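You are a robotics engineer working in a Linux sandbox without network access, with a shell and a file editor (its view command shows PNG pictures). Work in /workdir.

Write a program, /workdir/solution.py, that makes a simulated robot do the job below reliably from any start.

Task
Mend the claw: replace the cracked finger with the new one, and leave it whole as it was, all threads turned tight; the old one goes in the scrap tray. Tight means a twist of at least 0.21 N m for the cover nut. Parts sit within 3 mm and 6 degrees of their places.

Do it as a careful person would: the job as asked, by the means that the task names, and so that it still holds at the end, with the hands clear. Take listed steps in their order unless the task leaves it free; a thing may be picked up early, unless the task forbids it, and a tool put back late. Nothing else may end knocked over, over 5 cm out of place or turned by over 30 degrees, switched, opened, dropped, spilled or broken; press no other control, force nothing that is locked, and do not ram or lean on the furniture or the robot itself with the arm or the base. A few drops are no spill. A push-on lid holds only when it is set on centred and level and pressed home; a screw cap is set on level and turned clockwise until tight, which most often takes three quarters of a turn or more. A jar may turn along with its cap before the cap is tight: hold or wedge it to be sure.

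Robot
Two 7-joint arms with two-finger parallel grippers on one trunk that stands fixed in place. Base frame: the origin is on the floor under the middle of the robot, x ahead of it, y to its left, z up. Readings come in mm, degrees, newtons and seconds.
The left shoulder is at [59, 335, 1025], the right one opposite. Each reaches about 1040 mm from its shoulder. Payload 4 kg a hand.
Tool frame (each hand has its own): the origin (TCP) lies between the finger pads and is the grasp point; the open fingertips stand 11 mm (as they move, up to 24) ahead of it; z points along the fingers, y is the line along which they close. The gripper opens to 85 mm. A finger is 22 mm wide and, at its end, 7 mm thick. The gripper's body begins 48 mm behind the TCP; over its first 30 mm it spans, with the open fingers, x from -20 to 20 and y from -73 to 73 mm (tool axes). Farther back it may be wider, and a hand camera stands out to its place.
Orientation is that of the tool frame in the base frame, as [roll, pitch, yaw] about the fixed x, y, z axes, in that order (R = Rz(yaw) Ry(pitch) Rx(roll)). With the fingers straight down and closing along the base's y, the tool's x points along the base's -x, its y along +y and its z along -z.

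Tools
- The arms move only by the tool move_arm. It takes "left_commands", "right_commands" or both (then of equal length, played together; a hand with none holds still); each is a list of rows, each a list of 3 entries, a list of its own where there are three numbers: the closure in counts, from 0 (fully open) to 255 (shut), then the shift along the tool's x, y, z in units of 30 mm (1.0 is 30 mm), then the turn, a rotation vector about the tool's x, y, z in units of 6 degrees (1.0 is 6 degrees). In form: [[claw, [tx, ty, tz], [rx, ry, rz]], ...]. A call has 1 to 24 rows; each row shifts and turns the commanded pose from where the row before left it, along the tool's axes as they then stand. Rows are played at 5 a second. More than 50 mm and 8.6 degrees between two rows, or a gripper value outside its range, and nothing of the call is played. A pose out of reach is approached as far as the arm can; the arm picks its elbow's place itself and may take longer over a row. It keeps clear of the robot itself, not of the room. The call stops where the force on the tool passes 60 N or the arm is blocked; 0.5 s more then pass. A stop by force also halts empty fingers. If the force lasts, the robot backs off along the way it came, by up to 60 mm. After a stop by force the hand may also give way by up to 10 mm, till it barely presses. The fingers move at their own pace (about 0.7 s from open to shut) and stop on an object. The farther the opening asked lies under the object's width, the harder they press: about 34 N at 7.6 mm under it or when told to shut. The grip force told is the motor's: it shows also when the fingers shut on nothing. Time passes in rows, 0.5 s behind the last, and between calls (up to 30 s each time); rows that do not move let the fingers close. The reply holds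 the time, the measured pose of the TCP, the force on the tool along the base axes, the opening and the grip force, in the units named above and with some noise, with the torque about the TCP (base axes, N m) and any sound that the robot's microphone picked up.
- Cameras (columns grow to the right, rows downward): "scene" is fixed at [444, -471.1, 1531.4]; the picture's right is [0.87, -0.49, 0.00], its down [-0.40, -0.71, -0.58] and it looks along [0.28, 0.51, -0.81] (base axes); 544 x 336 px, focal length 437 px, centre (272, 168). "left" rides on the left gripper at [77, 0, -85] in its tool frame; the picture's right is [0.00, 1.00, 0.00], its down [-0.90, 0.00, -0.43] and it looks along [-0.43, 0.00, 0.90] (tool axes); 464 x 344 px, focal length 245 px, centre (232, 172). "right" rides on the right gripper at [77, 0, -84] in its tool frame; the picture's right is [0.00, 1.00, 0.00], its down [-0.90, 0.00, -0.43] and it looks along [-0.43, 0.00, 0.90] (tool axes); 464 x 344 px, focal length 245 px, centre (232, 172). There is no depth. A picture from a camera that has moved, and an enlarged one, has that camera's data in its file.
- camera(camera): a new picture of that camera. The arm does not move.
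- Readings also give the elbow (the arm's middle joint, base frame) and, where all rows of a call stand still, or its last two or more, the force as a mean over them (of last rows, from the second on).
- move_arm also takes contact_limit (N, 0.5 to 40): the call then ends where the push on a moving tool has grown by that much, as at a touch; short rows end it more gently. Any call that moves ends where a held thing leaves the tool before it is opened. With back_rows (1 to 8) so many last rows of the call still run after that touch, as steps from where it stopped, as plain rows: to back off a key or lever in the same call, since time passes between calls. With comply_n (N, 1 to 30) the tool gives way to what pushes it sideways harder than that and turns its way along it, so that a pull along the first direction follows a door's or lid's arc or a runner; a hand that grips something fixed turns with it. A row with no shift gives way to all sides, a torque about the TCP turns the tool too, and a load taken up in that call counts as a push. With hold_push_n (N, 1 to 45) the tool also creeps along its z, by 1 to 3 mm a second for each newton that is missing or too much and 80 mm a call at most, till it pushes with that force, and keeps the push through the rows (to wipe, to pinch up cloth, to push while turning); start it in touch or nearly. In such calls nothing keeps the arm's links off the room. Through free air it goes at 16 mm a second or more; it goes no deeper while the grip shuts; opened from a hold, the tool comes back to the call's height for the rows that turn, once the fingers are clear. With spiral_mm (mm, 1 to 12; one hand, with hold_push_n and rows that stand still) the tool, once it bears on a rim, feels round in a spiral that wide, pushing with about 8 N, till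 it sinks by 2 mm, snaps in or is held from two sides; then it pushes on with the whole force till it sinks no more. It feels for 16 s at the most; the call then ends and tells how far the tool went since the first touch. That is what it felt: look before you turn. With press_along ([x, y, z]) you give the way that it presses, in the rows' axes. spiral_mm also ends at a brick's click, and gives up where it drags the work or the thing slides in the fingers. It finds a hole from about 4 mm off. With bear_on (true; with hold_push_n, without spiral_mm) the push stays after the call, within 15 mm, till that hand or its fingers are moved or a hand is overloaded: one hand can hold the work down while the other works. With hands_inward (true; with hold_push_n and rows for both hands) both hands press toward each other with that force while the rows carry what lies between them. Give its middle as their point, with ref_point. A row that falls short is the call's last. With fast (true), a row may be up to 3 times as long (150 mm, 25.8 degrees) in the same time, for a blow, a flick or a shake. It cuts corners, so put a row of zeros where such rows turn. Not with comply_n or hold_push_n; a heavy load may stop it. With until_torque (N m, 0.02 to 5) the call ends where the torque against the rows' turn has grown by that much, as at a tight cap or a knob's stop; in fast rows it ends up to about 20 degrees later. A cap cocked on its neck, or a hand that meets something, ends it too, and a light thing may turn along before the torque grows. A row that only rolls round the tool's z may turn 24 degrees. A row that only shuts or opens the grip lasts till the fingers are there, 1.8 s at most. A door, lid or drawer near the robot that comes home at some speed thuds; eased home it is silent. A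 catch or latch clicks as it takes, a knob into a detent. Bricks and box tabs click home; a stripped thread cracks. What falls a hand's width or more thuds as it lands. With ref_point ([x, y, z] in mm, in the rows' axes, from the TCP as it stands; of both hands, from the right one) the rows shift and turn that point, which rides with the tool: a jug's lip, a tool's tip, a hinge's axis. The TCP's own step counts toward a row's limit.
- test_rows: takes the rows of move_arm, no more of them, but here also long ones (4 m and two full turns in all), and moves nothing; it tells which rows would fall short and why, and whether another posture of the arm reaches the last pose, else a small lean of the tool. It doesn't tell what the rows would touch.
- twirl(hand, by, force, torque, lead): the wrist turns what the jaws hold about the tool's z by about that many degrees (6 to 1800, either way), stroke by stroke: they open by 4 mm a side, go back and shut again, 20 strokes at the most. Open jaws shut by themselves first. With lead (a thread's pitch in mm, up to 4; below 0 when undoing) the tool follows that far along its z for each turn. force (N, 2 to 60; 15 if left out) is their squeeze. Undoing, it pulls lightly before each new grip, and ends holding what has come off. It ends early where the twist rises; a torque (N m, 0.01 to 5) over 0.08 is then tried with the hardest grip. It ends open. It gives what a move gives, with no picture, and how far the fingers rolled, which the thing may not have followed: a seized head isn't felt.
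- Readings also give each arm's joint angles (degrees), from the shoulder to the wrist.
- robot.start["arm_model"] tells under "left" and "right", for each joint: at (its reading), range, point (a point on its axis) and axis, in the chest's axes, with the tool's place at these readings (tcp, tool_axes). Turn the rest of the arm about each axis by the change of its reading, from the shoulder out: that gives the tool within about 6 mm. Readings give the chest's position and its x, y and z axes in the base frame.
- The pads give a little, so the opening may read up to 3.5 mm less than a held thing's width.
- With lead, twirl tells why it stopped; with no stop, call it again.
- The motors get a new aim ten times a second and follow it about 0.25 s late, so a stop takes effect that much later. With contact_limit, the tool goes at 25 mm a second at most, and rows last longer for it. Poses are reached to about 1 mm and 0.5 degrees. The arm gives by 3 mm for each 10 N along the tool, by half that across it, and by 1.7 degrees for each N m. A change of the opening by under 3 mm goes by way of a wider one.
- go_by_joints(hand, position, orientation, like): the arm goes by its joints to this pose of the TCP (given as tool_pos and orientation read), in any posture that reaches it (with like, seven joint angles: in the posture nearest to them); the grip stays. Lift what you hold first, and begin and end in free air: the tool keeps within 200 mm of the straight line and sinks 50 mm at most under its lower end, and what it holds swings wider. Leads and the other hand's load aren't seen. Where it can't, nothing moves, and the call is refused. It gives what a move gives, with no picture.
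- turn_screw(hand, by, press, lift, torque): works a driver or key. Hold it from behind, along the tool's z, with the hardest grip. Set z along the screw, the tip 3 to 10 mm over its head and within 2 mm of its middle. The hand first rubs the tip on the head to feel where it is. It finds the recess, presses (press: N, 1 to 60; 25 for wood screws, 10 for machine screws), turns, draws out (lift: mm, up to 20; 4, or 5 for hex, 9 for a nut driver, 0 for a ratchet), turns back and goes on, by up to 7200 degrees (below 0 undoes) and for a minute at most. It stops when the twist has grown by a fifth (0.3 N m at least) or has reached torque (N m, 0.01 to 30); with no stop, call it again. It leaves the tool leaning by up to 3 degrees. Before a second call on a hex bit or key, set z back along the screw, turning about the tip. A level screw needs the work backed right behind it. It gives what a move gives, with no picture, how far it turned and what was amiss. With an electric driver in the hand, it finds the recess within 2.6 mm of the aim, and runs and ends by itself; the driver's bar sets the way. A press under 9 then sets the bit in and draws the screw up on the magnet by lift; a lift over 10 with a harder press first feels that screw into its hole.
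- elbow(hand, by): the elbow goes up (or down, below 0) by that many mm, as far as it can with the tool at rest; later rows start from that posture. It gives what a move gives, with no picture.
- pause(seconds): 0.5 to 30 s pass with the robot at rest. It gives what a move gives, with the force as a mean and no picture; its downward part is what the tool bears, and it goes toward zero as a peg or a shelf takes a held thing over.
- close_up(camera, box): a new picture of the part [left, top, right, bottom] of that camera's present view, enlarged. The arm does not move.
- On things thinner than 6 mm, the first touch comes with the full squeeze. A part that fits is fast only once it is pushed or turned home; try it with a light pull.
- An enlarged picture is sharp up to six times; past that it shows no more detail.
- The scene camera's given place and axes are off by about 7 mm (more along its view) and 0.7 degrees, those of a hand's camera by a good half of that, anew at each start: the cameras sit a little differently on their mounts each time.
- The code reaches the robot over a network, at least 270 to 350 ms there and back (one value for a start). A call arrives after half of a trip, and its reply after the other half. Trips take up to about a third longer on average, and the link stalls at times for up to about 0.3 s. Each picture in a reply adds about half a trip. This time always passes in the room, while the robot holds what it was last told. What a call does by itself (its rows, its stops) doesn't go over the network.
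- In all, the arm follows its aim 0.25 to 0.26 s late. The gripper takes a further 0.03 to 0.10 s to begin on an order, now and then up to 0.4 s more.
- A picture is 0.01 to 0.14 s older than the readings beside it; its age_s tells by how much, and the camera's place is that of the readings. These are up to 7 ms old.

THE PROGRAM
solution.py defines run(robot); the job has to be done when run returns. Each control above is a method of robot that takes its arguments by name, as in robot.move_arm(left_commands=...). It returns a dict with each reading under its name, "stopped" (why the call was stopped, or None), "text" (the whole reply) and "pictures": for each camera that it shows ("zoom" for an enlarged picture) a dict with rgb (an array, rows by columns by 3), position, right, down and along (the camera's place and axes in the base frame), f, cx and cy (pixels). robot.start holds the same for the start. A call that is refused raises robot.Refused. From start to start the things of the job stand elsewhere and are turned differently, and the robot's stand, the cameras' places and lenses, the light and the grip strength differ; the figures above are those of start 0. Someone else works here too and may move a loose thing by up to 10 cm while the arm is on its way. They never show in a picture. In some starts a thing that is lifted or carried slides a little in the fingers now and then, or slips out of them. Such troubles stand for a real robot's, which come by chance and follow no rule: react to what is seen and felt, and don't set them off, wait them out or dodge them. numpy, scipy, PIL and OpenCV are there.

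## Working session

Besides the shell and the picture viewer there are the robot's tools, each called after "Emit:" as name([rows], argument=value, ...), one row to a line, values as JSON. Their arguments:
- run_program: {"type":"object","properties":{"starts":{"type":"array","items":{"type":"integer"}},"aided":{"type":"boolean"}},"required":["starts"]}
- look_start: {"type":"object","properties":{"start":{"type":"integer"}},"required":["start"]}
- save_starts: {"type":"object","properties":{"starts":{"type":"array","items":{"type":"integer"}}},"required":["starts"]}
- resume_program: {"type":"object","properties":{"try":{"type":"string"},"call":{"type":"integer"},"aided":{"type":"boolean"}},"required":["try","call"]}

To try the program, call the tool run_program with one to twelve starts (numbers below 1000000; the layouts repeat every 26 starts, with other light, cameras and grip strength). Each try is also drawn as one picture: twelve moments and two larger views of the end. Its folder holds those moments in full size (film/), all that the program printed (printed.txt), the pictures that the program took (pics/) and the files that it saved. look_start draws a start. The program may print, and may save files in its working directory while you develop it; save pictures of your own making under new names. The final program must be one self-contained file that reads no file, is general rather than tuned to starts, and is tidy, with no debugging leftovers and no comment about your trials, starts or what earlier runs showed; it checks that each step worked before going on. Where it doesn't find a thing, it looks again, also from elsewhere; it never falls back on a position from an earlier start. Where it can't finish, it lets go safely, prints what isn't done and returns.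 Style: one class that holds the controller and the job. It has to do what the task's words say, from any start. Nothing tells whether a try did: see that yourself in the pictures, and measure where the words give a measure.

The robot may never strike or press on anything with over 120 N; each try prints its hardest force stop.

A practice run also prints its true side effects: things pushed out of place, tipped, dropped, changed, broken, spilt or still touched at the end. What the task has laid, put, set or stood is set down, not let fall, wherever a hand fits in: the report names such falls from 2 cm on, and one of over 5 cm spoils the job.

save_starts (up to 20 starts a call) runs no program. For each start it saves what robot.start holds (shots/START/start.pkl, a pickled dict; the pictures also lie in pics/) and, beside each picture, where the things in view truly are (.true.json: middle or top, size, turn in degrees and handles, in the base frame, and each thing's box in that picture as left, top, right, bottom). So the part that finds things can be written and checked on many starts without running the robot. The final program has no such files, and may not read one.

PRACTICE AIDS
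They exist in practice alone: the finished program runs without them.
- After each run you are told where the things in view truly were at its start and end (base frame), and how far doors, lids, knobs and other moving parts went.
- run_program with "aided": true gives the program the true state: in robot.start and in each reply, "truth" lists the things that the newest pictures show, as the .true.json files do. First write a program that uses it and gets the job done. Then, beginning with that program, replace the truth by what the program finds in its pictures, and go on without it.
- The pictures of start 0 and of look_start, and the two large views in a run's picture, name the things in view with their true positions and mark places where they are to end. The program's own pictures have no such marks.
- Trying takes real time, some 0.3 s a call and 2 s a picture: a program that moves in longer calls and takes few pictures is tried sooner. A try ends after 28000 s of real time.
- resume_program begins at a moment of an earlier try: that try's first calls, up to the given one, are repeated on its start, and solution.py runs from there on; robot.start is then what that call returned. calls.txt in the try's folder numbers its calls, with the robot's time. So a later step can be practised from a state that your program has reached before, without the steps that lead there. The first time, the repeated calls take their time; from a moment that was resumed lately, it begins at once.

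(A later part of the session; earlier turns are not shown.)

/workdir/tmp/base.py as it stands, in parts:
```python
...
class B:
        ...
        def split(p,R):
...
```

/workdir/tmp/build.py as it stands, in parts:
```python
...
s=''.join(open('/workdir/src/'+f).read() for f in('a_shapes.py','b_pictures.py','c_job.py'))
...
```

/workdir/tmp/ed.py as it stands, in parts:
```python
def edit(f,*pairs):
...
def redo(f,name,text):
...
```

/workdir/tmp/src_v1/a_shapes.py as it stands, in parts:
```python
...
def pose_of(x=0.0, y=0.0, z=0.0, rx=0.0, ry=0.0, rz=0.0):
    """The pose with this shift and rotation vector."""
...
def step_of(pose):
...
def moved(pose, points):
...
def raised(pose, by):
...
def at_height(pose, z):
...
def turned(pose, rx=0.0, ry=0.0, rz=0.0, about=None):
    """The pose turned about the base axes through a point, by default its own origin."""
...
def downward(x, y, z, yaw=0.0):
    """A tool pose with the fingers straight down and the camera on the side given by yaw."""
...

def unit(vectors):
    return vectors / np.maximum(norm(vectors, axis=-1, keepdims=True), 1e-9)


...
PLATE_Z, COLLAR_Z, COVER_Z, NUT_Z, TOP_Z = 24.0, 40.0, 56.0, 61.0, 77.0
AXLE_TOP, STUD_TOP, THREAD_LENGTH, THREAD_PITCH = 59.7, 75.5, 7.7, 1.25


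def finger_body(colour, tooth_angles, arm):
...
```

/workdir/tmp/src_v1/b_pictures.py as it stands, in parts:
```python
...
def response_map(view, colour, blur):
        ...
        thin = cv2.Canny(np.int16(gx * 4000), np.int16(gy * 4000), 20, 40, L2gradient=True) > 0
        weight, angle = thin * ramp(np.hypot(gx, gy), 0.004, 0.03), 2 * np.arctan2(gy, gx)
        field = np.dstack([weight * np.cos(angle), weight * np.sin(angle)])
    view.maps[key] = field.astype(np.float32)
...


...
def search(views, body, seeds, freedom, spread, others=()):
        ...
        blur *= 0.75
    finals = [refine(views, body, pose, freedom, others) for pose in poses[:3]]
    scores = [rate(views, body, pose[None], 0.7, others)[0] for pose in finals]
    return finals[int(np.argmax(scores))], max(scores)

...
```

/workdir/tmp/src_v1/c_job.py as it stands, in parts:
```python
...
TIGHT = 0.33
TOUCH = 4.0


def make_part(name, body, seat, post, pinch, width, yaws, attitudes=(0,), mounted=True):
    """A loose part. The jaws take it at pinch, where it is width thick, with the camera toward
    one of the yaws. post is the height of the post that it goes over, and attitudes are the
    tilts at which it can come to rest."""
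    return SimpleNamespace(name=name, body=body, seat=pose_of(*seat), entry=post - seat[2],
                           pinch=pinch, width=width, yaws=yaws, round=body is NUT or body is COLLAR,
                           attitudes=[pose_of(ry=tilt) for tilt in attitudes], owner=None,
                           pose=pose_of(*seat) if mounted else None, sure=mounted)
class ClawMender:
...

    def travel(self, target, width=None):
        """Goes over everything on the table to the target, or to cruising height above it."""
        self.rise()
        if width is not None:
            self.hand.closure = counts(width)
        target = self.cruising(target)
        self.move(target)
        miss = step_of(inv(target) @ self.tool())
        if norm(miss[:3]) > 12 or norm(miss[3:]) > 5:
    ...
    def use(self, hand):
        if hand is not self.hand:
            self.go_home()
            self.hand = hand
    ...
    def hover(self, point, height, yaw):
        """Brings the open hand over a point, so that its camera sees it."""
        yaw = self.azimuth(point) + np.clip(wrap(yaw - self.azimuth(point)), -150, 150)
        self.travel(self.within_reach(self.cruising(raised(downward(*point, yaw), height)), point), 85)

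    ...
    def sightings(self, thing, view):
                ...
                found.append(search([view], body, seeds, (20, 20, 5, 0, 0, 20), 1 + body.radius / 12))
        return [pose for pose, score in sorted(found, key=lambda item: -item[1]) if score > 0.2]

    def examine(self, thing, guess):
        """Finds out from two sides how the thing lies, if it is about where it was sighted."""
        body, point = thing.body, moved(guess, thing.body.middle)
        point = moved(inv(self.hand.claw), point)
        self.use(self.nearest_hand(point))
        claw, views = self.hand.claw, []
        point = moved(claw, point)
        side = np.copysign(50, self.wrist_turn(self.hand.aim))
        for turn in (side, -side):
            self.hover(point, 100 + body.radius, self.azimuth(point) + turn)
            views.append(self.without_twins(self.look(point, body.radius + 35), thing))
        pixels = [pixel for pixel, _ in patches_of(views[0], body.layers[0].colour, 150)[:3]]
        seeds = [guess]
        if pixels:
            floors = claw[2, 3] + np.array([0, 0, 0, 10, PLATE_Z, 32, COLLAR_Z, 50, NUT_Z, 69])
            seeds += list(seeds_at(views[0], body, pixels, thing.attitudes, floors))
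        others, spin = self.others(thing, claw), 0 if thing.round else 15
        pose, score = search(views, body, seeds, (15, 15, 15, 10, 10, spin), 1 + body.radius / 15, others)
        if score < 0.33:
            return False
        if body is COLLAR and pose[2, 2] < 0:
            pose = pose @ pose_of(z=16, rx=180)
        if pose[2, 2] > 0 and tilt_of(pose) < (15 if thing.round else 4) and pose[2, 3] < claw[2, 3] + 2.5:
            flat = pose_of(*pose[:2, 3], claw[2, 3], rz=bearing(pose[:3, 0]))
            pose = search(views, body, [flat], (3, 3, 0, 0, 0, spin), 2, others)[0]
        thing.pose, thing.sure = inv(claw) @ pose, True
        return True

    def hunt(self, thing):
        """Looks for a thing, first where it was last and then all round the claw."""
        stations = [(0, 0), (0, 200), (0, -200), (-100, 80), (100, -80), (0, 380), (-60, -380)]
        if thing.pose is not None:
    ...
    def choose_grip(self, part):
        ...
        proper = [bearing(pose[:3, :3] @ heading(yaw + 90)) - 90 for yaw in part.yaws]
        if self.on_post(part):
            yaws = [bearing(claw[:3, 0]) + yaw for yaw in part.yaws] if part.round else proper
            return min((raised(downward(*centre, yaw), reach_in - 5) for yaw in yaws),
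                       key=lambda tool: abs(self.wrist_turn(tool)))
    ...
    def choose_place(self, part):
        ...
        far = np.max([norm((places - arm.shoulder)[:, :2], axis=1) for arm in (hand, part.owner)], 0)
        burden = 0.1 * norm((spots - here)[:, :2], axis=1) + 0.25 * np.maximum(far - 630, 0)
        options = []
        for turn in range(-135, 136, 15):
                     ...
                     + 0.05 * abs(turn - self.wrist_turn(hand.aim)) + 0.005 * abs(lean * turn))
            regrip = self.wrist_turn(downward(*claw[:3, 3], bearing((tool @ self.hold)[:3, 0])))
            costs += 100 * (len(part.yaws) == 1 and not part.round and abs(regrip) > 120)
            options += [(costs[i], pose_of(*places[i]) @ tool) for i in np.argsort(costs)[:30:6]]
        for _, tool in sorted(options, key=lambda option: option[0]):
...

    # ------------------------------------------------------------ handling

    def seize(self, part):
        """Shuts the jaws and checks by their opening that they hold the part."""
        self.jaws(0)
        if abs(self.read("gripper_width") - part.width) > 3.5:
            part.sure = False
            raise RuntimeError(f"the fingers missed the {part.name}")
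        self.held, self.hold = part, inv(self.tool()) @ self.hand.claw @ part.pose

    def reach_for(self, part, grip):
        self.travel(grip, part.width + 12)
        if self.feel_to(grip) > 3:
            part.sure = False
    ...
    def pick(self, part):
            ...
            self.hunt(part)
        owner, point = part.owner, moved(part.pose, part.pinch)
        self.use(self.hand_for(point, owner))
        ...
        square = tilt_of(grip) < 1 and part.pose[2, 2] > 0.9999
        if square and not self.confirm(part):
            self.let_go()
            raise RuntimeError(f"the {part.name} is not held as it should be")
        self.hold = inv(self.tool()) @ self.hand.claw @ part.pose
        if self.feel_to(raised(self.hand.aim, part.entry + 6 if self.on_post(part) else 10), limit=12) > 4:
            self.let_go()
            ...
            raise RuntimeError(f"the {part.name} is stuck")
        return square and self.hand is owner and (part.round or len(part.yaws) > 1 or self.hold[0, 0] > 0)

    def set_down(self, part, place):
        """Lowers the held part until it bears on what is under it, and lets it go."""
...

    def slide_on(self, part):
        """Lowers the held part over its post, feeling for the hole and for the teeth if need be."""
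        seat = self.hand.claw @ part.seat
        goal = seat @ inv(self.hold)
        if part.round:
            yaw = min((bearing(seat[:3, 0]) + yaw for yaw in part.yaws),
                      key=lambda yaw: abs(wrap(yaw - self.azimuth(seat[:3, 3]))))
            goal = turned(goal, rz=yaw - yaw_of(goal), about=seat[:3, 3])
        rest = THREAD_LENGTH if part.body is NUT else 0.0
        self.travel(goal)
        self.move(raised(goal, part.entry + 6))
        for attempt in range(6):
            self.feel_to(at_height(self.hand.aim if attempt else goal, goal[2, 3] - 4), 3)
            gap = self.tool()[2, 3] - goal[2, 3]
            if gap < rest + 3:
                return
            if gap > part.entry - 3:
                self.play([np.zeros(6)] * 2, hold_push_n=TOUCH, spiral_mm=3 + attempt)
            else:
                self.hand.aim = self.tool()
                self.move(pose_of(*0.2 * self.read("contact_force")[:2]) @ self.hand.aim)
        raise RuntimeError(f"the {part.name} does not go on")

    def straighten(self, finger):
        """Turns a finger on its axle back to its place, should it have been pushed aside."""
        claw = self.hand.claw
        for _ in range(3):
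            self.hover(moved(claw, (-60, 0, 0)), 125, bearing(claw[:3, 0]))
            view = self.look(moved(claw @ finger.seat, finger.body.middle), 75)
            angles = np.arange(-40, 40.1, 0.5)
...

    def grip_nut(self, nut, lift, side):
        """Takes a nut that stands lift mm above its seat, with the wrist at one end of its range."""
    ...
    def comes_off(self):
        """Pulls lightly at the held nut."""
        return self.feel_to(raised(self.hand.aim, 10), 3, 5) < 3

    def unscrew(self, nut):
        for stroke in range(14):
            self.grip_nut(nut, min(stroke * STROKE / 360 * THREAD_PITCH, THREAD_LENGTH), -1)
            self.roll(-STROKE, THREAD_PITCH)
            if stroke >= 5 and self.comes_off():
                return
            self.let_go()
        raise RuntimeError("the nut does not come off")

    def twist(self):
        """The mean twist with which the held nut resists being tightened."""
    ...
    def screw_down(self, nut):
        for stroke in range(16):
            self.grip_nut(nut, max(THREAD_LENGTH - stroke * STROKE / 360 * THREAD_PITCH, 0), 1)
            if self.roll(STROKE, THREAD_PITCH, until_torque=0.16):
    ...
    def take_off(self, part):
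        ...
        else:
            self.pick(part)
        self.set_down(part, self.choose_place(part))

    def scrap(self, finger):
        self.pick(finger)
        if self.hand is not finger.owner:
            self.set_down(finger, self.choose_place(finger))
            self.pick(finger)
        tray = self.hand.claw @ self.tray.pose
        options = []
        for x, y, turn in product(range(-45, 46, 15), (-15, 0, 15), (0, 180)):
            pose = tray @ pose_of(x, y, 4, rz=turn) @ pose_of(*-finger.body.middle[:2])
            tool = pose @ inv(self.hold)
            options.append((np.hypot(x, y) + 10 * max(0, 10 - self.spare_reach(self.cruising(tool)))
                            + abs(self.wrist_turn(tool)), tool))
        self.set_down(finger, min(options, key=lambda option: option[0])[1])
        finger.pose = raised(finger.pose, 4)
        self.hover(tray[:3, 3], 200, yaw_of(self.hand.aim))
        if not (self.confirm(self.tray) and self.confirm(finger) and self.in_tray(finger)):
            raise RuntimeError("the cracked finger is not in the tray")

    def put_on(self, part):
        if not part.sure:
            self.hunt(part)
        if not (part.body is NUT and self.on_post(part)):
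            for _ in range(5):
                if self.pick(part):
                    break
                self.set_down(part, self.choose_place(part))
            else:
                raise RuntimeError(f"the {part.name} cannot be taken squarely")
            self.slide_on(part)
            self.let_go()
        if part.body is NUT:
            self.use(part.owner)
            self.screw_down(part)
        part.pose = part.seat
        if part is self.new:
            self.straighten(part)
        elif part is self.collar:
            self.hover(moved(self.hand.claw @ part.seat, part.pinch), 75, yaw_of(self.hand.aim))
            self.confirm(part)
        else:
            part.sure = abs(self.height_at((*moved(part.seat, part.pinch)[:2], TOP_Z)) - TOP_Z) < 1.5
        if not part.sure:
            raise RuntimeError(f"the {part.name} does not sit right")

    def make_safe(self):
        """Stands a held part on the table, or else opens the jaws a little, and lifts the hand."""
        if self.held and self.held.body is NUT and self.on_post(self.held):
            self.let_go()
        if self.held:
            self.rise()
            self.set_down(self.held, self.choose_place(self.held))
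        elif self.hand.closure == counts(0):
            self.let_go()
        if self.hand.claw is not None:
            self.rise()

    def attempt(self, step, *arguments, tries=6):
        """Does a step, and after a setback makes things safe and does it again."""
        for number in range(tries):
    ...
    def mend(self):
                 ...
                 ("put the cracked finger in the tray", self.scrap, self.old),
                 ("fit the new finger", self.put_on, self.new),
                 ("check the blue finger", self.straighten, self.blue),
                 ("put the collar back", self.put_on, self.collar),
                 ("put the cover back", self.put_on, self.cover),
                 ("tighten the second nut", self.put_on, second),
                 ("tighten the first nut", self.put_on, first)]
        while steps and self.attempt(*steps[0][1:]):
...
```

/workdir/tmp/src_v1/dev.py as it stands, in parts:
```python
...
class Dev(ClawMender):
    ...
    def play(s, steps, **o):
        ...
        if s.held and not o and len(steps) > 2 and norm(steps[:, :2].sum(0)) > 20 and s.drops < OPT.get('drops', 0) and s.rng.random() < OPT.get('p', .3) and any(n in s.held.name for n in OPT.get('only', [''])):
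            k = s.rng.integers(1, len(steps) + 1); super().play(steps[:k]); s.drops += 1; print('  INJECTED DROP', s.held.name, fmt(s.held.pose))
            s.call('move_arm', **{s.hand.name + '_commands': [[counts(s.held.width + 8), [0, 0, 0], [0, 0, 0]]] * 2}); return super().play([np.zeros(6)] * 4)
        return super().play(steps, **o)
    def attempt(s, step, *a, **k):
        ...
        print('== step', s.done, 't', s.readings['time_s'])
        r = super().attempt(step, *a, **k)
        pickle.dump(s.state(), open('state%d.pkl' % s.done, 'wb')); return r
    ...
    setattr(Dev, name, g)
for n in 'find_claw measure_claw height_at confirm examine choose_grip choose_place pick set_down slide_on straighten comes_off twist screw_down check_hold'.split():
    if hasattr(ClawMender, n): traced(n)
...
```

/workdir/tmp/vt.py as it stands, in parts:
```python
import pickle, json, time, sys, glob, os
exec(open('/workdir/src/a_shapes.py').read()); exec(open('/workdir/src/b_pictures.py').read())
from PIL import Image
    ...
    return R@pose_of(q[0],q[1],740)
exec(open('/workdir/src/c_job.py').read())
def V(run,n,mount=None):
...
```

```bash
cd /workdir && cat > tmp/t6.py <<'E'
exec(open('/workdir/tmp/vt.py').read())
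v=V('014_start0',39); s=ctl(v.d['state']); p=v.claw@s.cover.pose; o=s.others(s.cover,v.claw)
f,sc=search([v],COVER,[p],(3,3,0,0,0,3),3,o); print(step_of(inv(p)@f),sc)
g=refine([v],COVER,p,(3,3,0,0,0,3),o); print(step_of(inv(p)@g),rate([v],COVER,g[None],.7,o), [rate([v],COVER,np.array([p,f]),b) for b in (2.1,1.5,1,.7)])
sheet([draw(v,[(COVER,f)]),draw(v,[(COVER,g)])],2)
E
python tmp/t6.py
```

```text
[-0.06  8.41  0.    0.    0.    0.18] 0.40951830530595823
[-0.02 -0.3   0.    0.    0.    0.18] [0.47] [array([0.37, 0.44]), array([0.38, 0.42]), array([0.37, 0.4 ]), array([0.35, 0.35])]
```

View /workdir/tmp/v.png

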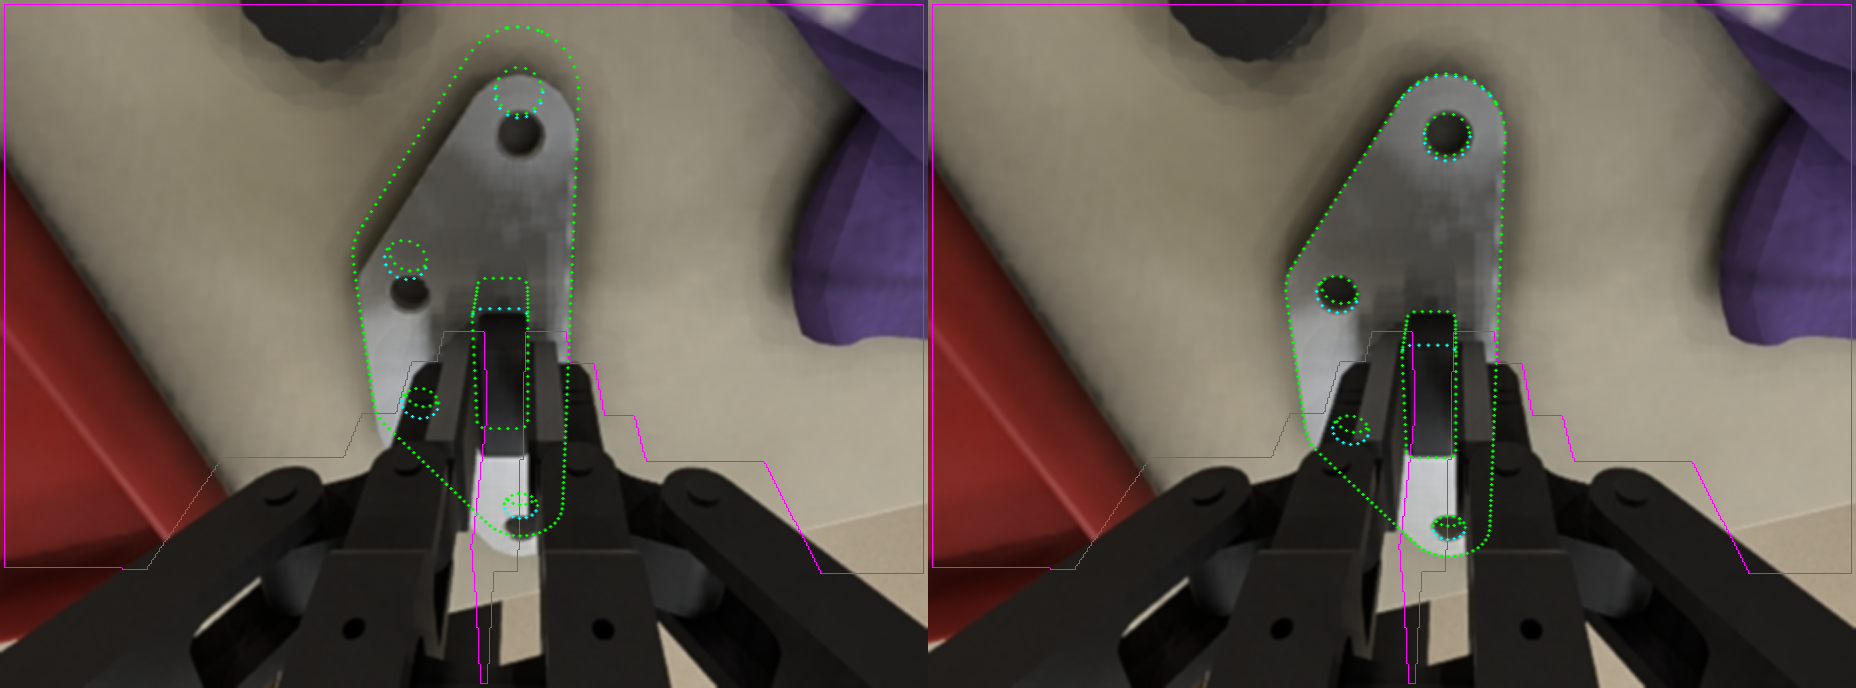

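```bash
cd /workdir
cat > tmp/t7.py <<'E'
exec(open('/workdir/tmp/vt.py').read())
import collections
mode=float(sys.argv[1]); lo=float(sys.argv[2]); hi=float(sys.argv[3])
_rm=response_map
def response_map(view,colour,blur):
    if colour or blur or ('',0) in view.maps: return _rm(view,colour,blur)
    gx, gy = colour_gradient(view.rgb)
    thin = cv2.Canny(np.int16(gx * 4000), np.int16(gy * 4000), 20, 40, L2gradient=True) > 0
    steep=np.hypot(gx,gy); broad=np.hypot(*colour_gradient(cv2.GaussianBlur(view.rgb,(0,0),3)))
    weight, angle = thin * ramp(steep-mode*broad, lo, hi), 2 * np.arctan2(gy, gx)
    view.maps[('',0)]=np.dstack([weight * np.cos(angle), weight * np.sin(angle)]).astype('f4'); return view.maps[('',0)]
R=collections.defaultdict(list)
for run in sys.argv[4:]:
  for f in sorted(glob.glob(f'runs/{run}/v*.pkl')):
    d=L(f)
    if d['point'] is None or d['state']['done']<2: continue
    v=V(f.split('/')[1],int(f[-7:-4])); s=ctl(v.d['state'])
    t=min([t for t in s.things if t.pose is not None],key=lambda t:norm(moved(v.claw@t.pose,t.body.middle)-d['point']))
    if norm(moved(v.claw@t.pose,t.body.middle)-d['point'])>.01 or not t.sure: continue
    p=v.claw@t.pose; o=s.others(t,v.claw); fr=(3,3,0,0,0,0 if t.round else 3)
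    g=refine([v],t.body,p,fr,o); good=rate([v],t.body,g[None],.7,o)[0]
    P=np.array([pose_of(x,y)@g for x in np.arange(-10,10.1,.7) for y in np.arange(-10,10.1,.7) if np.hypot(x,y)>3])
    bad=rate([v],t.body,np.r_[g[None],P],.7,o)[1:].max()
    R[t.name+(' held' if d['width']<60 else '')].append((good,bad))
for k,a in sorted(R.items()):
    a=np.array(a); print('%-20s n%2d good min %.2f mean %.2f | bad max %.2f mean %.2f | ratio min %.2f mean %.2f'%(k,len(a),a[:,0].min(),a[:,0].mean(),a[:,1].max(),a[:,1].mean(),(a[:,0]/a[:,1]).min(),(a[:,0]/a[:,1]).mean()))
E
(python tmp/t7.py 0 .004 .03 '014*' > tmp/o1 &  python tmp/t7.py 1 .002 .015 '014*' >tmp/o2; wait); cat tmp/o1; echo; cat tmp/o2
```

```text
blue finger          n 4 good min 0.65 mean 0.67 | bad max 0.36 mean 0.34 | ratio min 1.88 mean 1.98
collar               n13 good min 0.68 mean 0.77 | bad max 0.56 mean 0.50 | ratio min 1.32 mean 1.53
collar held          n 8 good min 0.78 mean 0.82 | bad max 0.52 mean 0.45 | ratio min 1.53 mean 1.83
cover                n 8 good min 0.76 mean 0.80 | bad max 0.56 mean 0.50 | ratio min 1.41 mean 1.62
cover held           n 8 good min 0.46 mean 0.52 | bad max 0.41 mean 0.28 | ratio min 1.15 mean 1.92
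cracked finger       n 8 good min 0.50 mean 0.58 | bad max 0.44 mean 0.38 | ratio min 1.34 mean 1.52
cracked finger held  n 4 good min 0.45 mean 0.47 | bad max 0.30 mean 0.27 | ratio min 1.62 mean 1.73
new finger           n10 good min 0.52 mean 0.61 | bad max 0.42 mean 0.36 | ratio min 1.48 mean 1.70
new finger held      n 5 good min 0.44 mean 0.52 | bad max 0.40 mean 0.30 | ratio min 1.40 mean 1.74
nut                  n 8 good min 0.77 mean 0.82 | bad max 0.50 mean 0.46 | ratio min 1.52 mean 1.79
nut held             n 8 good min 0.58 mean 0.68 | bad max 0.37 mean 0.32 | ratio min 2.02 mean 2.15
tray                 n 4 good min 0.55 mean 0.57 | bad max 0.55 mean 0.53 | ratio min 1.03 mean 1.06

blue finger          n 4 good min 0.65 mean 0.67 | bad max 0.36 mean 0.34 | ratio min 1.90 mean 2.00
collar               n13 good min 0.68 mean 0.77 | bad max 0.54 mean 0.49 | ratio min 1.36 mean 1.60
collar held          n 8 good min 0.78 mean 0.82 | bad max 0.48 mean 0.42 | ratio min 1.64 mean 1.99
cover                n 8 good min 0.76 mean 0.80 | bad max 0.53 mean 0.49 | ratio min 1.46 mean 1.65
cover held           n 8 good min 0.45 mean 0.52 | bad max 0.39 mean 0.27 | ratio min 1.19 mean 1.98
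cracked finger       n 8 good min 0.50 mean 0.58 | bad max 0.44 mean 0.38 | ratio min 1.35 mean 1.52
cracked finger held  n 4 good min 0.44 mean 0.46 | bad max 0.30 mean 0.27 | ratio min 1.62 mean 1.74
new finger           n10 good min 0.52 mean 0.61 | bad max 0.41 mean 0.36 | ratio min 1.49 mean 1.71
new finger held      n 5 good min 0.43 mean 0.51 | bad max 0.40 mean 0.30 | ratio min 1.39 mean 1.74
nut                  n 8 good min 0.76 mean 0.81 | bad max 0.50 mean 0.45 | ratio min 1.52 mean 1.83
nut held             n 8 good min 0.59 mean 0.69 | bad max 0.37 mean 0.31 | ratio min 2.08 mean 2.20
tray                 n 4 good min 0.55 mean 0.57 | bad max 0.53 mean 0.52 | ratio min 1.06 mean 1.10
```

```bash
cd /workdir && cat > tmp/e1.py <<'E'
import sys; sys.path.insert(0,'/workdir/tmp')
from ed import *
edit('b_pictures.py',
'''        weight, angle = thin * ramp(np.hypot(gx, gy), 0.004, 0.03), 2 * np.arctan2(gy, gx)
''','''        shading = np.hypot(*colour_gradient(cv2.GaussianBlur(view.rgb, (0, 0), 3)))
        weight, angle = thin * ramp(np.hypot(gx, gy) - shading, 0.002, 0.015), 2 * np.arctan2(gy, gx)
''',
'''for pose in poses[:3]]
''','''for pose in (seeds[0], *poses[:3])]
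''')
J='c_job.py'
edit(J,
'''TOUCH = 4.0
''','''TOUCH = 4.0
RISE = STROKE / 360 * THREAD_PITCH
FLIP = pose_of(z=16, rx=180)
PROPPED = [pose_of(rx=rx, ry=ry) for rx, ry in
           ((0, 0), (0, 0), (0, 0), (180, 0), (25, 0), (-25, 0), (0, 20), (0, -20))]
''',
'''yaws, attitudes=(0,), mounted=True):''','''yaws, tilts=(), mounted=True):''',
'''and attitudes are the
    tilts at which it can come to rest."""''','''and tilts are those
    at which a round part can come to rest."""''',
'''attitudes=[pose_of(ry=tilt) for tilt in attitudes], owner''','''attitudes=[pose_of(ry=tilt) for tilt in tilts] or PROPPED, owner''',
'''        self.move(target)
        miss''','''        self.move(target, 25 if self.held else 40)
        miss''',
'''        if width is not None:
            self.hand.closure''','''        if not self.held:
            self.hand.closure''',
'''def travel(self, target, width=None):''','''def travel(self, target, width=85):''',
'''point, yaw), height)), point), 85)''','''point, yaw), height)), point))''',
'''Brings the open hand over''','''Brings the hand over''',
'''        if hand is not self.hand:
''','''        if hand is not self.hand and not self.held:
''',
'''        burden = 0.1 * norm((spots - here)[:, :2], axis=1) + 0.25 * np.maximum(far - 630, 0)
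''','''        burden = (0.1 * norm((spots - here)[:, :2], axis=1) + 0.25 * np.maximum(far - 630, 0)
                  + 0.3 * np.maximum(spots[:, 0] - 40, 0))
        outward = np.array([bearing(place - part.owner.shoulder) for place in places])
''',
'''            regrip = self.wrist_turn(downward(*claw[:3, 3], bearing((tool @ self.hold)[:3, 0])))
            costs += 100 * (len(part.yaws) == 1 and not part.round and abs(regrip) > 120)
''','''            if part is self.new:
                costs += 100 * (np.abs(wrap(bearing((tool @ self.hold)[:3, 0]) - outward)) > 135)
''',
'''                 ("fit the new finger", self.put_on, self.new),
                 ("check the blue finger", self.straighten, self.blue),
''','''                 ("fit the new finger", self.fit_finger),
''')
redo(J,'confirm','''
    def confirm(self, thing):
        """Checks in a close-up that the thing is about where it is taken to be, and refines that."""
        claw = self.hand.claw
        pose = claw @ thing.pose
        view = self.look(moved(pose, thing.body.middle), thing.body.radius + 15)
        shifts = [(0, 0)] if self.held else product((0, -7, 7), repeat=2)
        found, score = search([view], thing.body, [pose_of(*shift) @ pose for shift in shifts],
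                              (3, 3, 0, 0, 0, 0 if thing.round else 3), 3, self.others(thing, claw))
        thing.sure = score > (0.3 if self.held else 0.33) + 0.01 * norm((found - pose)[:3, 3])
        if thing.sure:
            thing.pose = inv(claw) @ found
        return thing.sure
''')
redo(J,'examine','''
    def examine(self, thing, guess):
        """Finds out from two sides how the thing lies, if it is about where it was sighted."""
        body, point = thing.body, moved(guess, thing.body.middle)
        self.use(self.nearest_hand(point))
        claw, views = self.hand.claw, []
        point = moved(claw, point)
        side = np.copysign(50, self.wrist_turn(self.hand.aim))
        for turn in (side, -side):
            self.hover(point, 100 + body.radius, self.azimuth(point) + turn)
            views.append(self.without_twins(self.look(point, body.radius + 35), thing))
        pose, score = self.resting_pose(thing, views, claw @ guess)
        if score > 0.33:
            thing.pose, thing.sure = inv(claw) @ pose, True
        return score > 0.33

    def resting_pose(self, thing, views, guess):
        """The pose that fits the views best, flat on the table if that fits about as well."""
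        body, claw = thing.body, self.hand.claw
        pixels = [pixel for pixel, _ in patches_of(views[0], body.layers[0].colour, 150)[:3]]
        floors = claw[2, 3] + np.array([0, 0, 0, 10, PLATE_Z, 32, COLLAR_Z, 50, NUT_Z, 69])
        seeds = [guess, *(seeds_at(views[0], body, pixels, thing.attitudes, floors) if pixels else ())]
        others, spin = self.others(thing, claw), 0 if thing.round else 15
        pose, score = search(views, body, seeds, (15, 15, 15, 10, 10, spin), 1 + body.radius / 15, others)
        if body is COLLAR and pose[2, 2] < 0:
            pose = pose @ FLIP
        middle = moved(pose, body.middle)
        flat = at_height(pose_of(*middle, rz=bearing(pose[:3, 0])) @ pose_of(*-body.middle), claw[2, 3])
        flat, flat_score = search(views, body, [flat], (3, 3, 0, 0, 0, spin), 2, others)
        return (flat, flat_score) if flat_score > 0.88 * score else (pose, score)
''')
edit(J,'''        return [pose for pose, score in sorted(found, key=lambda item: -item[1]) if score > 0.2]''',
'''        found.sort(key=lambda item: -item[1])
        return [inv(claw) @ pose for pose, score in found if score > 0.2]''')
redo(J,'seize','''
    def seize(self, part):
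        """Shuts the jaws, which squares the part to them, and checks that they hold it."""
        self.jaws(0)
        if abs(self.read("gripper_width") - part.width) > 3.5:
            part.sure = False
            raise RuntimeError(f"the fingers missed the {part.name}")
        hold = inv(self.tool()) @ self.hand.claw @ part.pose
        squaring = np.degrees(np.arcsin(hold[1, 2])) * unit(np.cross((0, 1, 0), hold[:3, 2]))
        self.held, self.hold = part, turned(hold, *squaring, about=moved(hold, part.pinch))
''')
edit(J,'''        if square and not self.confirm(part):
            self.let_go()
            raise RuntimeError(f"the {part.name} is not held as it should be")
        self.hold = inv(self.tool()) @ self.hand.claw @ part.pose
''','''        if square and self.confirm(part):
            self.hold = inv(self.tool()) @ self.hand.claw @ part.pose
''','''        return square and self.hand is owner and (part.round or len(part.yaws) > 1 or self.hold[0, 0] > 0)''',
'''        return square and part.sure and self.hand is owner and (part is not self.new or self.hold[0, 0] > 0)''')
redo(J,'set_down','''
    def set_down(self, part, place, floor=0.0):
        """Lowers the held part until it bears on what is under it, and lets it go."""
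        self.travel(place)
        touched = self.feel_to(at_height(place, self.hand.claw[2, 3] + 10)) > 2
        if not touched or self.tool()[2, 3] > place[2, 3] + 12:
            self.bare &= widened(relief([(part.body, part.pose)]), 10) == 0
            raise RuntimeError(f"the place for the {part.name} is not free")
        self.let_go()
        part.sure = part.pose[2, 2] > 0.999 and abs(part.pose[2, 3] - floor) < 5
        if part.sure:
            part.pose = pose_of(*part.pose[:2, 3], floor, rz=bearing(part.pose[:3, 0]))
        self.rise()

    def park(self):
        self.set_down(self.held, self.choose_place(self.held))
''')
redo(J,'slide_on','''
    def slide_on(self, part):
        """Lowers the held part over its post, feeling for the hole and for the teeth if need be."""
        seat = self.hand.claw @ part.seat
        goal = seat @ inv(self.hold)
        if part.round:
            yaw = min((bearing(seat[:3, 0]) + yaw for yaw in part.yaws),
                      key=lambda yaw: abs(wrap(yaw - self.azimuth(seat[:3, 3]))))
            goal = turned(goal, rz=yaw - yaw_of(goal), about=seat[:3, 3])
        self.travel(goal)
        self.move(raised(goal, part.entry + 12))
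        wiggles, spirals = [3, -6, 9], [3, 4, 6]
        while True:
            self.feel_to(at_height(self.hand.aim, goal[2, 3] - 4), 3)
            gap = self.tool()[2, 3] - goal[2, 3]
            if gap < THREAD_LENGTH + 3:
                break
            if gap > part.entry - 3 and spirals:
                self.play([np.zeros(6)] * 2, hold_push_n=TOUCH, spiral_mm=spirals.pop(0))
            elif gap <= part.entry - 3 and wiggles:
                eased = pose_of(*0.2 * self.read("contact_force")[:2], 1.5) @ self.tool()
                self.move(turned(eased, rz=wiggles.pop(0), about=seat[:3, 3]), contact_limit=15)
            else:
                raise RuntimeError(f"the {part.name} does not go on")
        if part.body is NUT and gap < THREAD_LENGTH - 5:
            self.hold = self.hold @ FLIP
            self.rise()
            raise RuntimeError("the nut is upside down")
''')
redo(J,'grip_nut','''
    def grip_nut(self, nut, side):
        """Takes a nut on its stud, with the wrist at one end of its range."""
        nut.pose = raised(nut.seat, np.clip(nut.pose[2, 3] - NUT_Z, 0, THREAD_LENGTH))
        centre = moved(self.hand.claw @ nut.pose, nut.pinch)
        grip = raised(downward(*centre, self.azimuth(centre) + side * STROKE / 2), tip_depth(nut.width) - 5)
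        if norm((grip - self.hand.aim)[:3, 3]) > 10:
            self.reach_for(nut, grip)
        else:
            self.roll(self.wrist_turn(self.hand.aim) - side * STROKE / 2)
            self.move(grip)
        self.seize(nut)
'''.replace("nut, side):","nut, lift, side):").replace("nut.pose[2, 3] - NUT_Z, 0","lift, 0").replace("a nut on its stud","a nut that stands about lift mm above its seat"))
redo(J,'unscrew','''
    def unscrew(self, nut):
        for lift in nut.pose[2, 3] - NUT_Z + RISE * np.arange(14):
            self.grip_nut(nut, lift, -1)
            self.roll(-STROKE, THREAD_PITCH)
            if lift > THREAD_LENGTH - 2.5 and self.comes_off():
                return
            self.let_go()
        raise RuntimeError("the nut does not come off")
''')
edit(J,'''        for stroke in range(16):
            self.grip_nut(nut, max(THREAD_LENGTH - stroke * STROKE / 360 * THREAD_PITCH, 0), 1)''',
'''        for lift in THREAD_LENGTH - RISE * np.arange(16):
            self.grip_nut(nut, lift, 1)''',
'''            self.pick(part)
        self.set_down(part, self.choose_place(part))
''','''            self.pick(part)
        self.park()
''','''            self.set_down(self.held, self.choose_place(self.held))
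        elif''','''            self.park()
        elif''')
redo(J,'scrap','''
    def scrap(self, finger):
        self.pick(finger)
        if self.hand is not finger.owner:
            self.park()
            self.pick(finger)
        self.travel(self.place_in_tray(finger))
        if not self.confirm(self.tray):
            self.hunt(self.tray)
        self.set_down(finger, self.place_in_tray(finger), TRAY_FLOOR)
        self.hover(moved(self.hand.claw @ finger.pose, finger.body.middle), 150, yaw_of(self.hand.aim))
        if not self.confirm(finger):
            self.hunt(finger)
        if not self.in_tray(finger):
            raise RuntimeError("the cracked finger is not in the tray")
''')
edit(J,'''    # ------------------------------------------------------------ handling
''','''    def place_in_tray(self, finger):
        """A tool pose that lays the held finger flat in the tray."""
        lie = (FLIP if finger.pose[2, 2] < 0 else np.eye(4)) @ pose_of(*-finger.body.middle[:2])
        options = []
        for x, y, turn in product(range(-45, 46, 15), (-15, 0, 15), (0, 180)):
            tool = self.hand.claw @ self.tray.pose @ pose_of(x, y, TRAY_FLOOR, rz=turn) @ lie @ inv(self.hold)
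            options.append((np.hypot(x, y) + 10 * max(0, 10 - self.spare_reach(self.cruising(tool)))
                            + abs(self.wrist_turn(tool)), tool))
        return min(options, key=lambda option: option[0])[1]

    # ------------------------------------------------------------ handling
''')
edit('a_shapes.py','''AXLE_TOP, STUD_TOP, THREAD_LENGTH, THREAD_PITCH = 59.7, 75.5, 7.7, 1.25
''','''AXLE_TOP, STUD_TOP, THREAD_LENGTH, THREAD_PITCH = 59.7, 75.5, 7.7, 1.25
TRAY_FLOOR = 4.0
''')
redo(J,'put_on','''
    def put_on(self, part):
        for _ in range(5):
            if self.pick(part):
                self.slide_on(part)
                self.let_go()
                part.pose = raised(part.seat, THREAD_LENGTH if part.body is NUT else 0)
                return
            self.park()
        raise RuntimeError(f"the {part.name} cannot be taken squarely")

    def check_height(self, part):
        """Feels whether a nut or the cover's grip block stands as high as on the whole claw."""
        part.sure = abs(self.height_at((*moved(part.seat, part.pinch)[:2], TOP_Z)) - TOP_Z) < 2
        if not part.sure:
            raise RuntimeError(f"the {part.name} does not sit right")

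    def fit_finger(self):
        """Puts the new finger on so that it meshes with the blue one as its mirror image."""
        self.straighten(self.blue)
        self.put_on(self.new)
        self.straighten(self.new)
        if abs(self.swing_of(self.blue)) > 10:
            self.take_off(self.new)
            raise RuntimeError("the fingers mesh a tooth apart")
        self.straighten(self.blue)

    def fit_collar(self):
        self.put_on(self.collar)
        self.hover(moved(self.hand.claw @ self.collar.seat, self.collar.pinch), 75, yaw_of(self.hand.aim))
        if not (self.confirm(self.collar) and self.on_post(self.collar)):
            self.collar.sure = False
            raise RuntimeError("the collar does not sit right")

    def fit_cover(self):
        self.put_on(self.cover)
        self.check_height(self.cover)

    def fit_nut(self, nut):
        if not nut.sure:
            self.hunt(nut)
        if self.on_post(nut):
            self.take_off(nut)
        self.put_on(nut)
        self.screw_down(nut)
        nut.pose = nut.seat
        self.check_height(nut)
''')
redo(J,'straighten','''
    def swing_of(self, finger):
        """How far a finger on its axle is turned from its place."""
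        claw = self.hand.claw
        self.hover(moved(claw, (-60, 0, 0)), 125, bearing(claw[:3, 0]))
        view = self.look(moved(claw @ finger.seat, finger.body.middle), 75)
        angles = np.arange(-40, 40.1, 0.5)
        poses = np.array([claw @ finger.seat @ pose_of(rz=angle) for angle in angles])
        scores = rate([view], finger.body, poses, 1.0)
        finger.pose, finger.sure = inv(claw) @ poses[scores.argmax()], scores.max() > 0.12
        if not finger.sure:
            raise RuntimeError(f"the {finger.name} is not on its axle")
        return angles[scores.argmax()]

    def straighten(self, finger):
        """Turns a finger on its axle back to its place, should it have been pushed aside."""
        for _ in range(4):
            if abs(self.swing_of(finger)) < 2.5:
                return
            self.reach_for(finger, self.choose_grip(finger))
            self.seize(finger)
            self.move(self.hand.claw @ finger.seat @ inv(self.hold), 3, contact_limit=15)
            self.let_go()
        raise RuntimeError(f"the {finger.name} does not turn to its place")
''')
edit(J,'''("put the collar back", self.put_on, self.collar)''','''("put the collar back", self.fit_collar)''',
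'''self.put_on, self.cover)''','''self.fit_cover)''','self.put_on, second','self.fit_nut, second','self.put_on, first','self.fit_nut, first',
'''        if self.held and self.held.body is NUT and self.on_post(self.held):
            self.let_go()
        if self.held:
            self.rise()
''','''        if self.held and (self.held is self.blue or self.on_post(self.held) and not self.comes_off()):
            self.let_go()
        if self.held:
            self.rise()
''','''Pulls lightly at the held nut.''','''Pulls lightly at the held part.''')
edit('dev.py','straighten comes_off','swing_of comes_off',
'''            s.call('move_arm', **{s.hand.name + '_commands': [[counts(s.held.width + 8), [0, 0, 0], [0, 0, 0]]] * 2}); return super().play([np.zeros(6)] * 4)''',
'''            R = s.rows(list(steps[k:k + 4]) + [np.zeros(6)] * 3)
            for row in list(R.values())[0][2:]: row[0] = counts(s.held.width + 8)
            s.call('move_arm', **R); s.hand.aim = s.tool(); return super().play([np.zeros(6)] * 4)''',
'''k = s.rng.integers(1, len(steps) + 1); super().play(steps[:k]);''','''k = s.rng.integers(0, len(steps)); k and super().play(steps[:k]);''')
E
python tmp/e1.py && python tmp/build.py && cat > tmp/t8.py <<'E'
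exec(open('/workdir/tmp/vt.py').read())
# re-run resting_pose on the examine pairs of some runs
import re
_s=search
def search(*a,**k):
    r=_s(*a,**k); S.append(r[1]); return r
for run in sys.argv[1:]:
  for f in sorted(glob.glob(f'runs/{run}/log.txt')):
    r=f.split('/')[1]; T=open(f).read().split('\n'); looks=[]
    for l in T:
        m=re.search(r'look v(\d+)',l)
        if m: looks.append(int(m[1]))
        if l.strip().startswith('examine'):
            vs=[V(r,n) for n in looks[-2:]]; s=ctl(vs[1].d['state']); C=[t for t in s.things if t.name in l]; t=min(C,key=lambda t:t.sure)
            S=[]; g=pose_of(*vs[0].d['point'])@pose_of(*-t.body.middle)
            p,sc=s.resting_pose(t,[s.without_twins(v,t) for v in vs],g); q=inv(vs[0].claw)@p
            print(r,looks[-1],t.name,q[:3,3],'t%.0f'%np.degrees(np.arccos(q[2,2])),np.array(S),'|',l[l.find('->'):])
E
python tmp/t8.py '014*'
```

```text
014_start0 19 tray [  13.71 -141.37    0.  ] tnan [0.64 0.64] | -> 1.0 (13.7 -141.1 0.0 y-3.6 t0.0) w 84.9 TRUE off [-3.   0.1 -0.3] y -3 t 0
014_start0 22 new finger [ 27.12 117.6    0.  ] t0 [0.52 0.52] | -> 1.0 (27.1 117.6 0.0 y-146.8 t0.0) w 84.5 TRUE off [0.7 0.7 0.4] y -147 t 0
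014_start11 12 tray [  32.67 -219.42    0.  ] tnan [0.66 0.6 ] | -> 1.0 (32.6 -219.4 0.0 y-0.0 t0.0) w 85.3 TRUE off [-1.8 -0.9 -0.3] y 0 t 0
014_start11 15 new finger [ 77.8  277.26   0.  ] tnan [0.52 0.51] | -> 1.0 (77.8 277.3 0.0 y-80.3 t0.0) w 85.3 TRUE off [ 0.4 -0.9  0.2] y -80 t 0
014_start11 24 cracked finger [  28.61 -111.52    0.  ] tnan [0.49 0.47] | -> 1.0 (29.1 -112.8 0.7 y22.0 t5.0) w 84.9 TRUE off [-0.4 -0.1 -0.5] y 22 t 0
014_start16 12 tray [  32.39 -219.58    0.  ] tnan [0.65 0.57] | -> 1.0 (32.4 -219.6 0.0 y179.9 t0.0) w 85.2 TRUE off [ 0.2 -0.8 -0.2] y 0 t 0
014_start16 15 new finger [-49.09 140.22   0.  ] tnan [0.5 0.5] | -> 1.0 (-49.1 140.2 0.0 y-46.3 t0.0) w 85.2 TRUE off [ 0.1 -0.4  0.3] y -46 t 0
014_start16 22 collar [ 0.21 20.37 39.98] t1 [0.73 0.  ] | -> 1.0 (0.2 20.4 40.0 y-39.7 t1.1) w 85.2 TRUE off [ 0.6 -0.5  0.3] y 6 t 0
014_start8 19 tray [  32.77 -219.47    0.  ] t0 [0.66 0.6 ] | -> 1.0 (32.8 -219.5 0.0 y-0.0 t0.0) w 84.8 TRUE off [-1.4  0.4 -0.4] y 0 t 0
014_start8 22 new finger [127.33   1.46   0.  ] tnan [0.51 0.48] | -> 1.0 (127.3 1.5 0.0 y126.9 t0.0) w 84.8 TRUE off [-0.5  0.3  0.1] y 127 t 0
014_start8 34 new finger [-96.86 -65.41   0.  ] tnan [0.51 0.51] | -> 1.0 (-96.9 -65.4 0.0 y145.6 t0.0) w 84.5 TRUE off [-0.9  0.4  0.1] y 145 t 0/workdir/tmp/t8.py:17: RuntimeWarning: invalid value encountered in arccos
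  print(r,looks[-1],t.name,q[:3,3],'t%.0f'%np.degrees(np.arccos(q[2,2])),np.array(S),'|',l[l.find('->'):])
```

```bash
cd /workdir && cat > tmp/e2.py <<'E'
import sys; sys.path.insert(0,'/workdir/tmp')
from ed import *
J='c_job.py'
edit('a_shapes.py','''def unit(vectors):''','''def upright(pose):
    return pose_of(*pose[:3, 3], rz=bearing(pose[:3, 0]))


def unit(vectors):''')
edit(J,'if flat_score > 0.88 * score else','if flat_score > 0.88 * score or body is TRAY else',
'''        middle = moved(pose, body.middle)
        flat = at_height(pose_of(*middle, rz=bearing(pose[:3, 0])) @ pose_of(*-body.middle), claw[2, 3])
''','''        flat = at_height(upright(pose @ pose_of(*body.middle)) @ pose_of(*-body.middle), claw[2, 3])
''',
'''pose_of(*part.pose[:2, 3], floor, rz=bearing(part.pose[:3, 0]))''','at_height(upright(part.pose), floor)',
'''        owner, point = part.owner, moved''','''        if self.on_post(part):
            part.pose = upright(part.pose)
        owner, point = part.owner, moved''',
'''        self.straighten(self.blue)
        self.put_on(self.new)
''','''        if not self.new.sure:
            self.take_off(self.new)
        self.straighten(self.blue)
        self.put_on(self.new)
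''',
'''self.fit_nut, first)]''','''self.fit_nut, first),
                 ("check the new finger", self.straighten, self.new),
                 ("check the blue finger", self.straighten, self.blue)]''')
edit('dev.py','r = super().attempt(step, *a, **k)','''if OPT.get('drops') and not k: k = dict(tries=9); s.drops = 0
        r = super().attempt(step, *a, **k)''')
E
python tmp/e2.py && python tmp/build.py drops=2 p=.8 until=9
```

```text
(no output)
```

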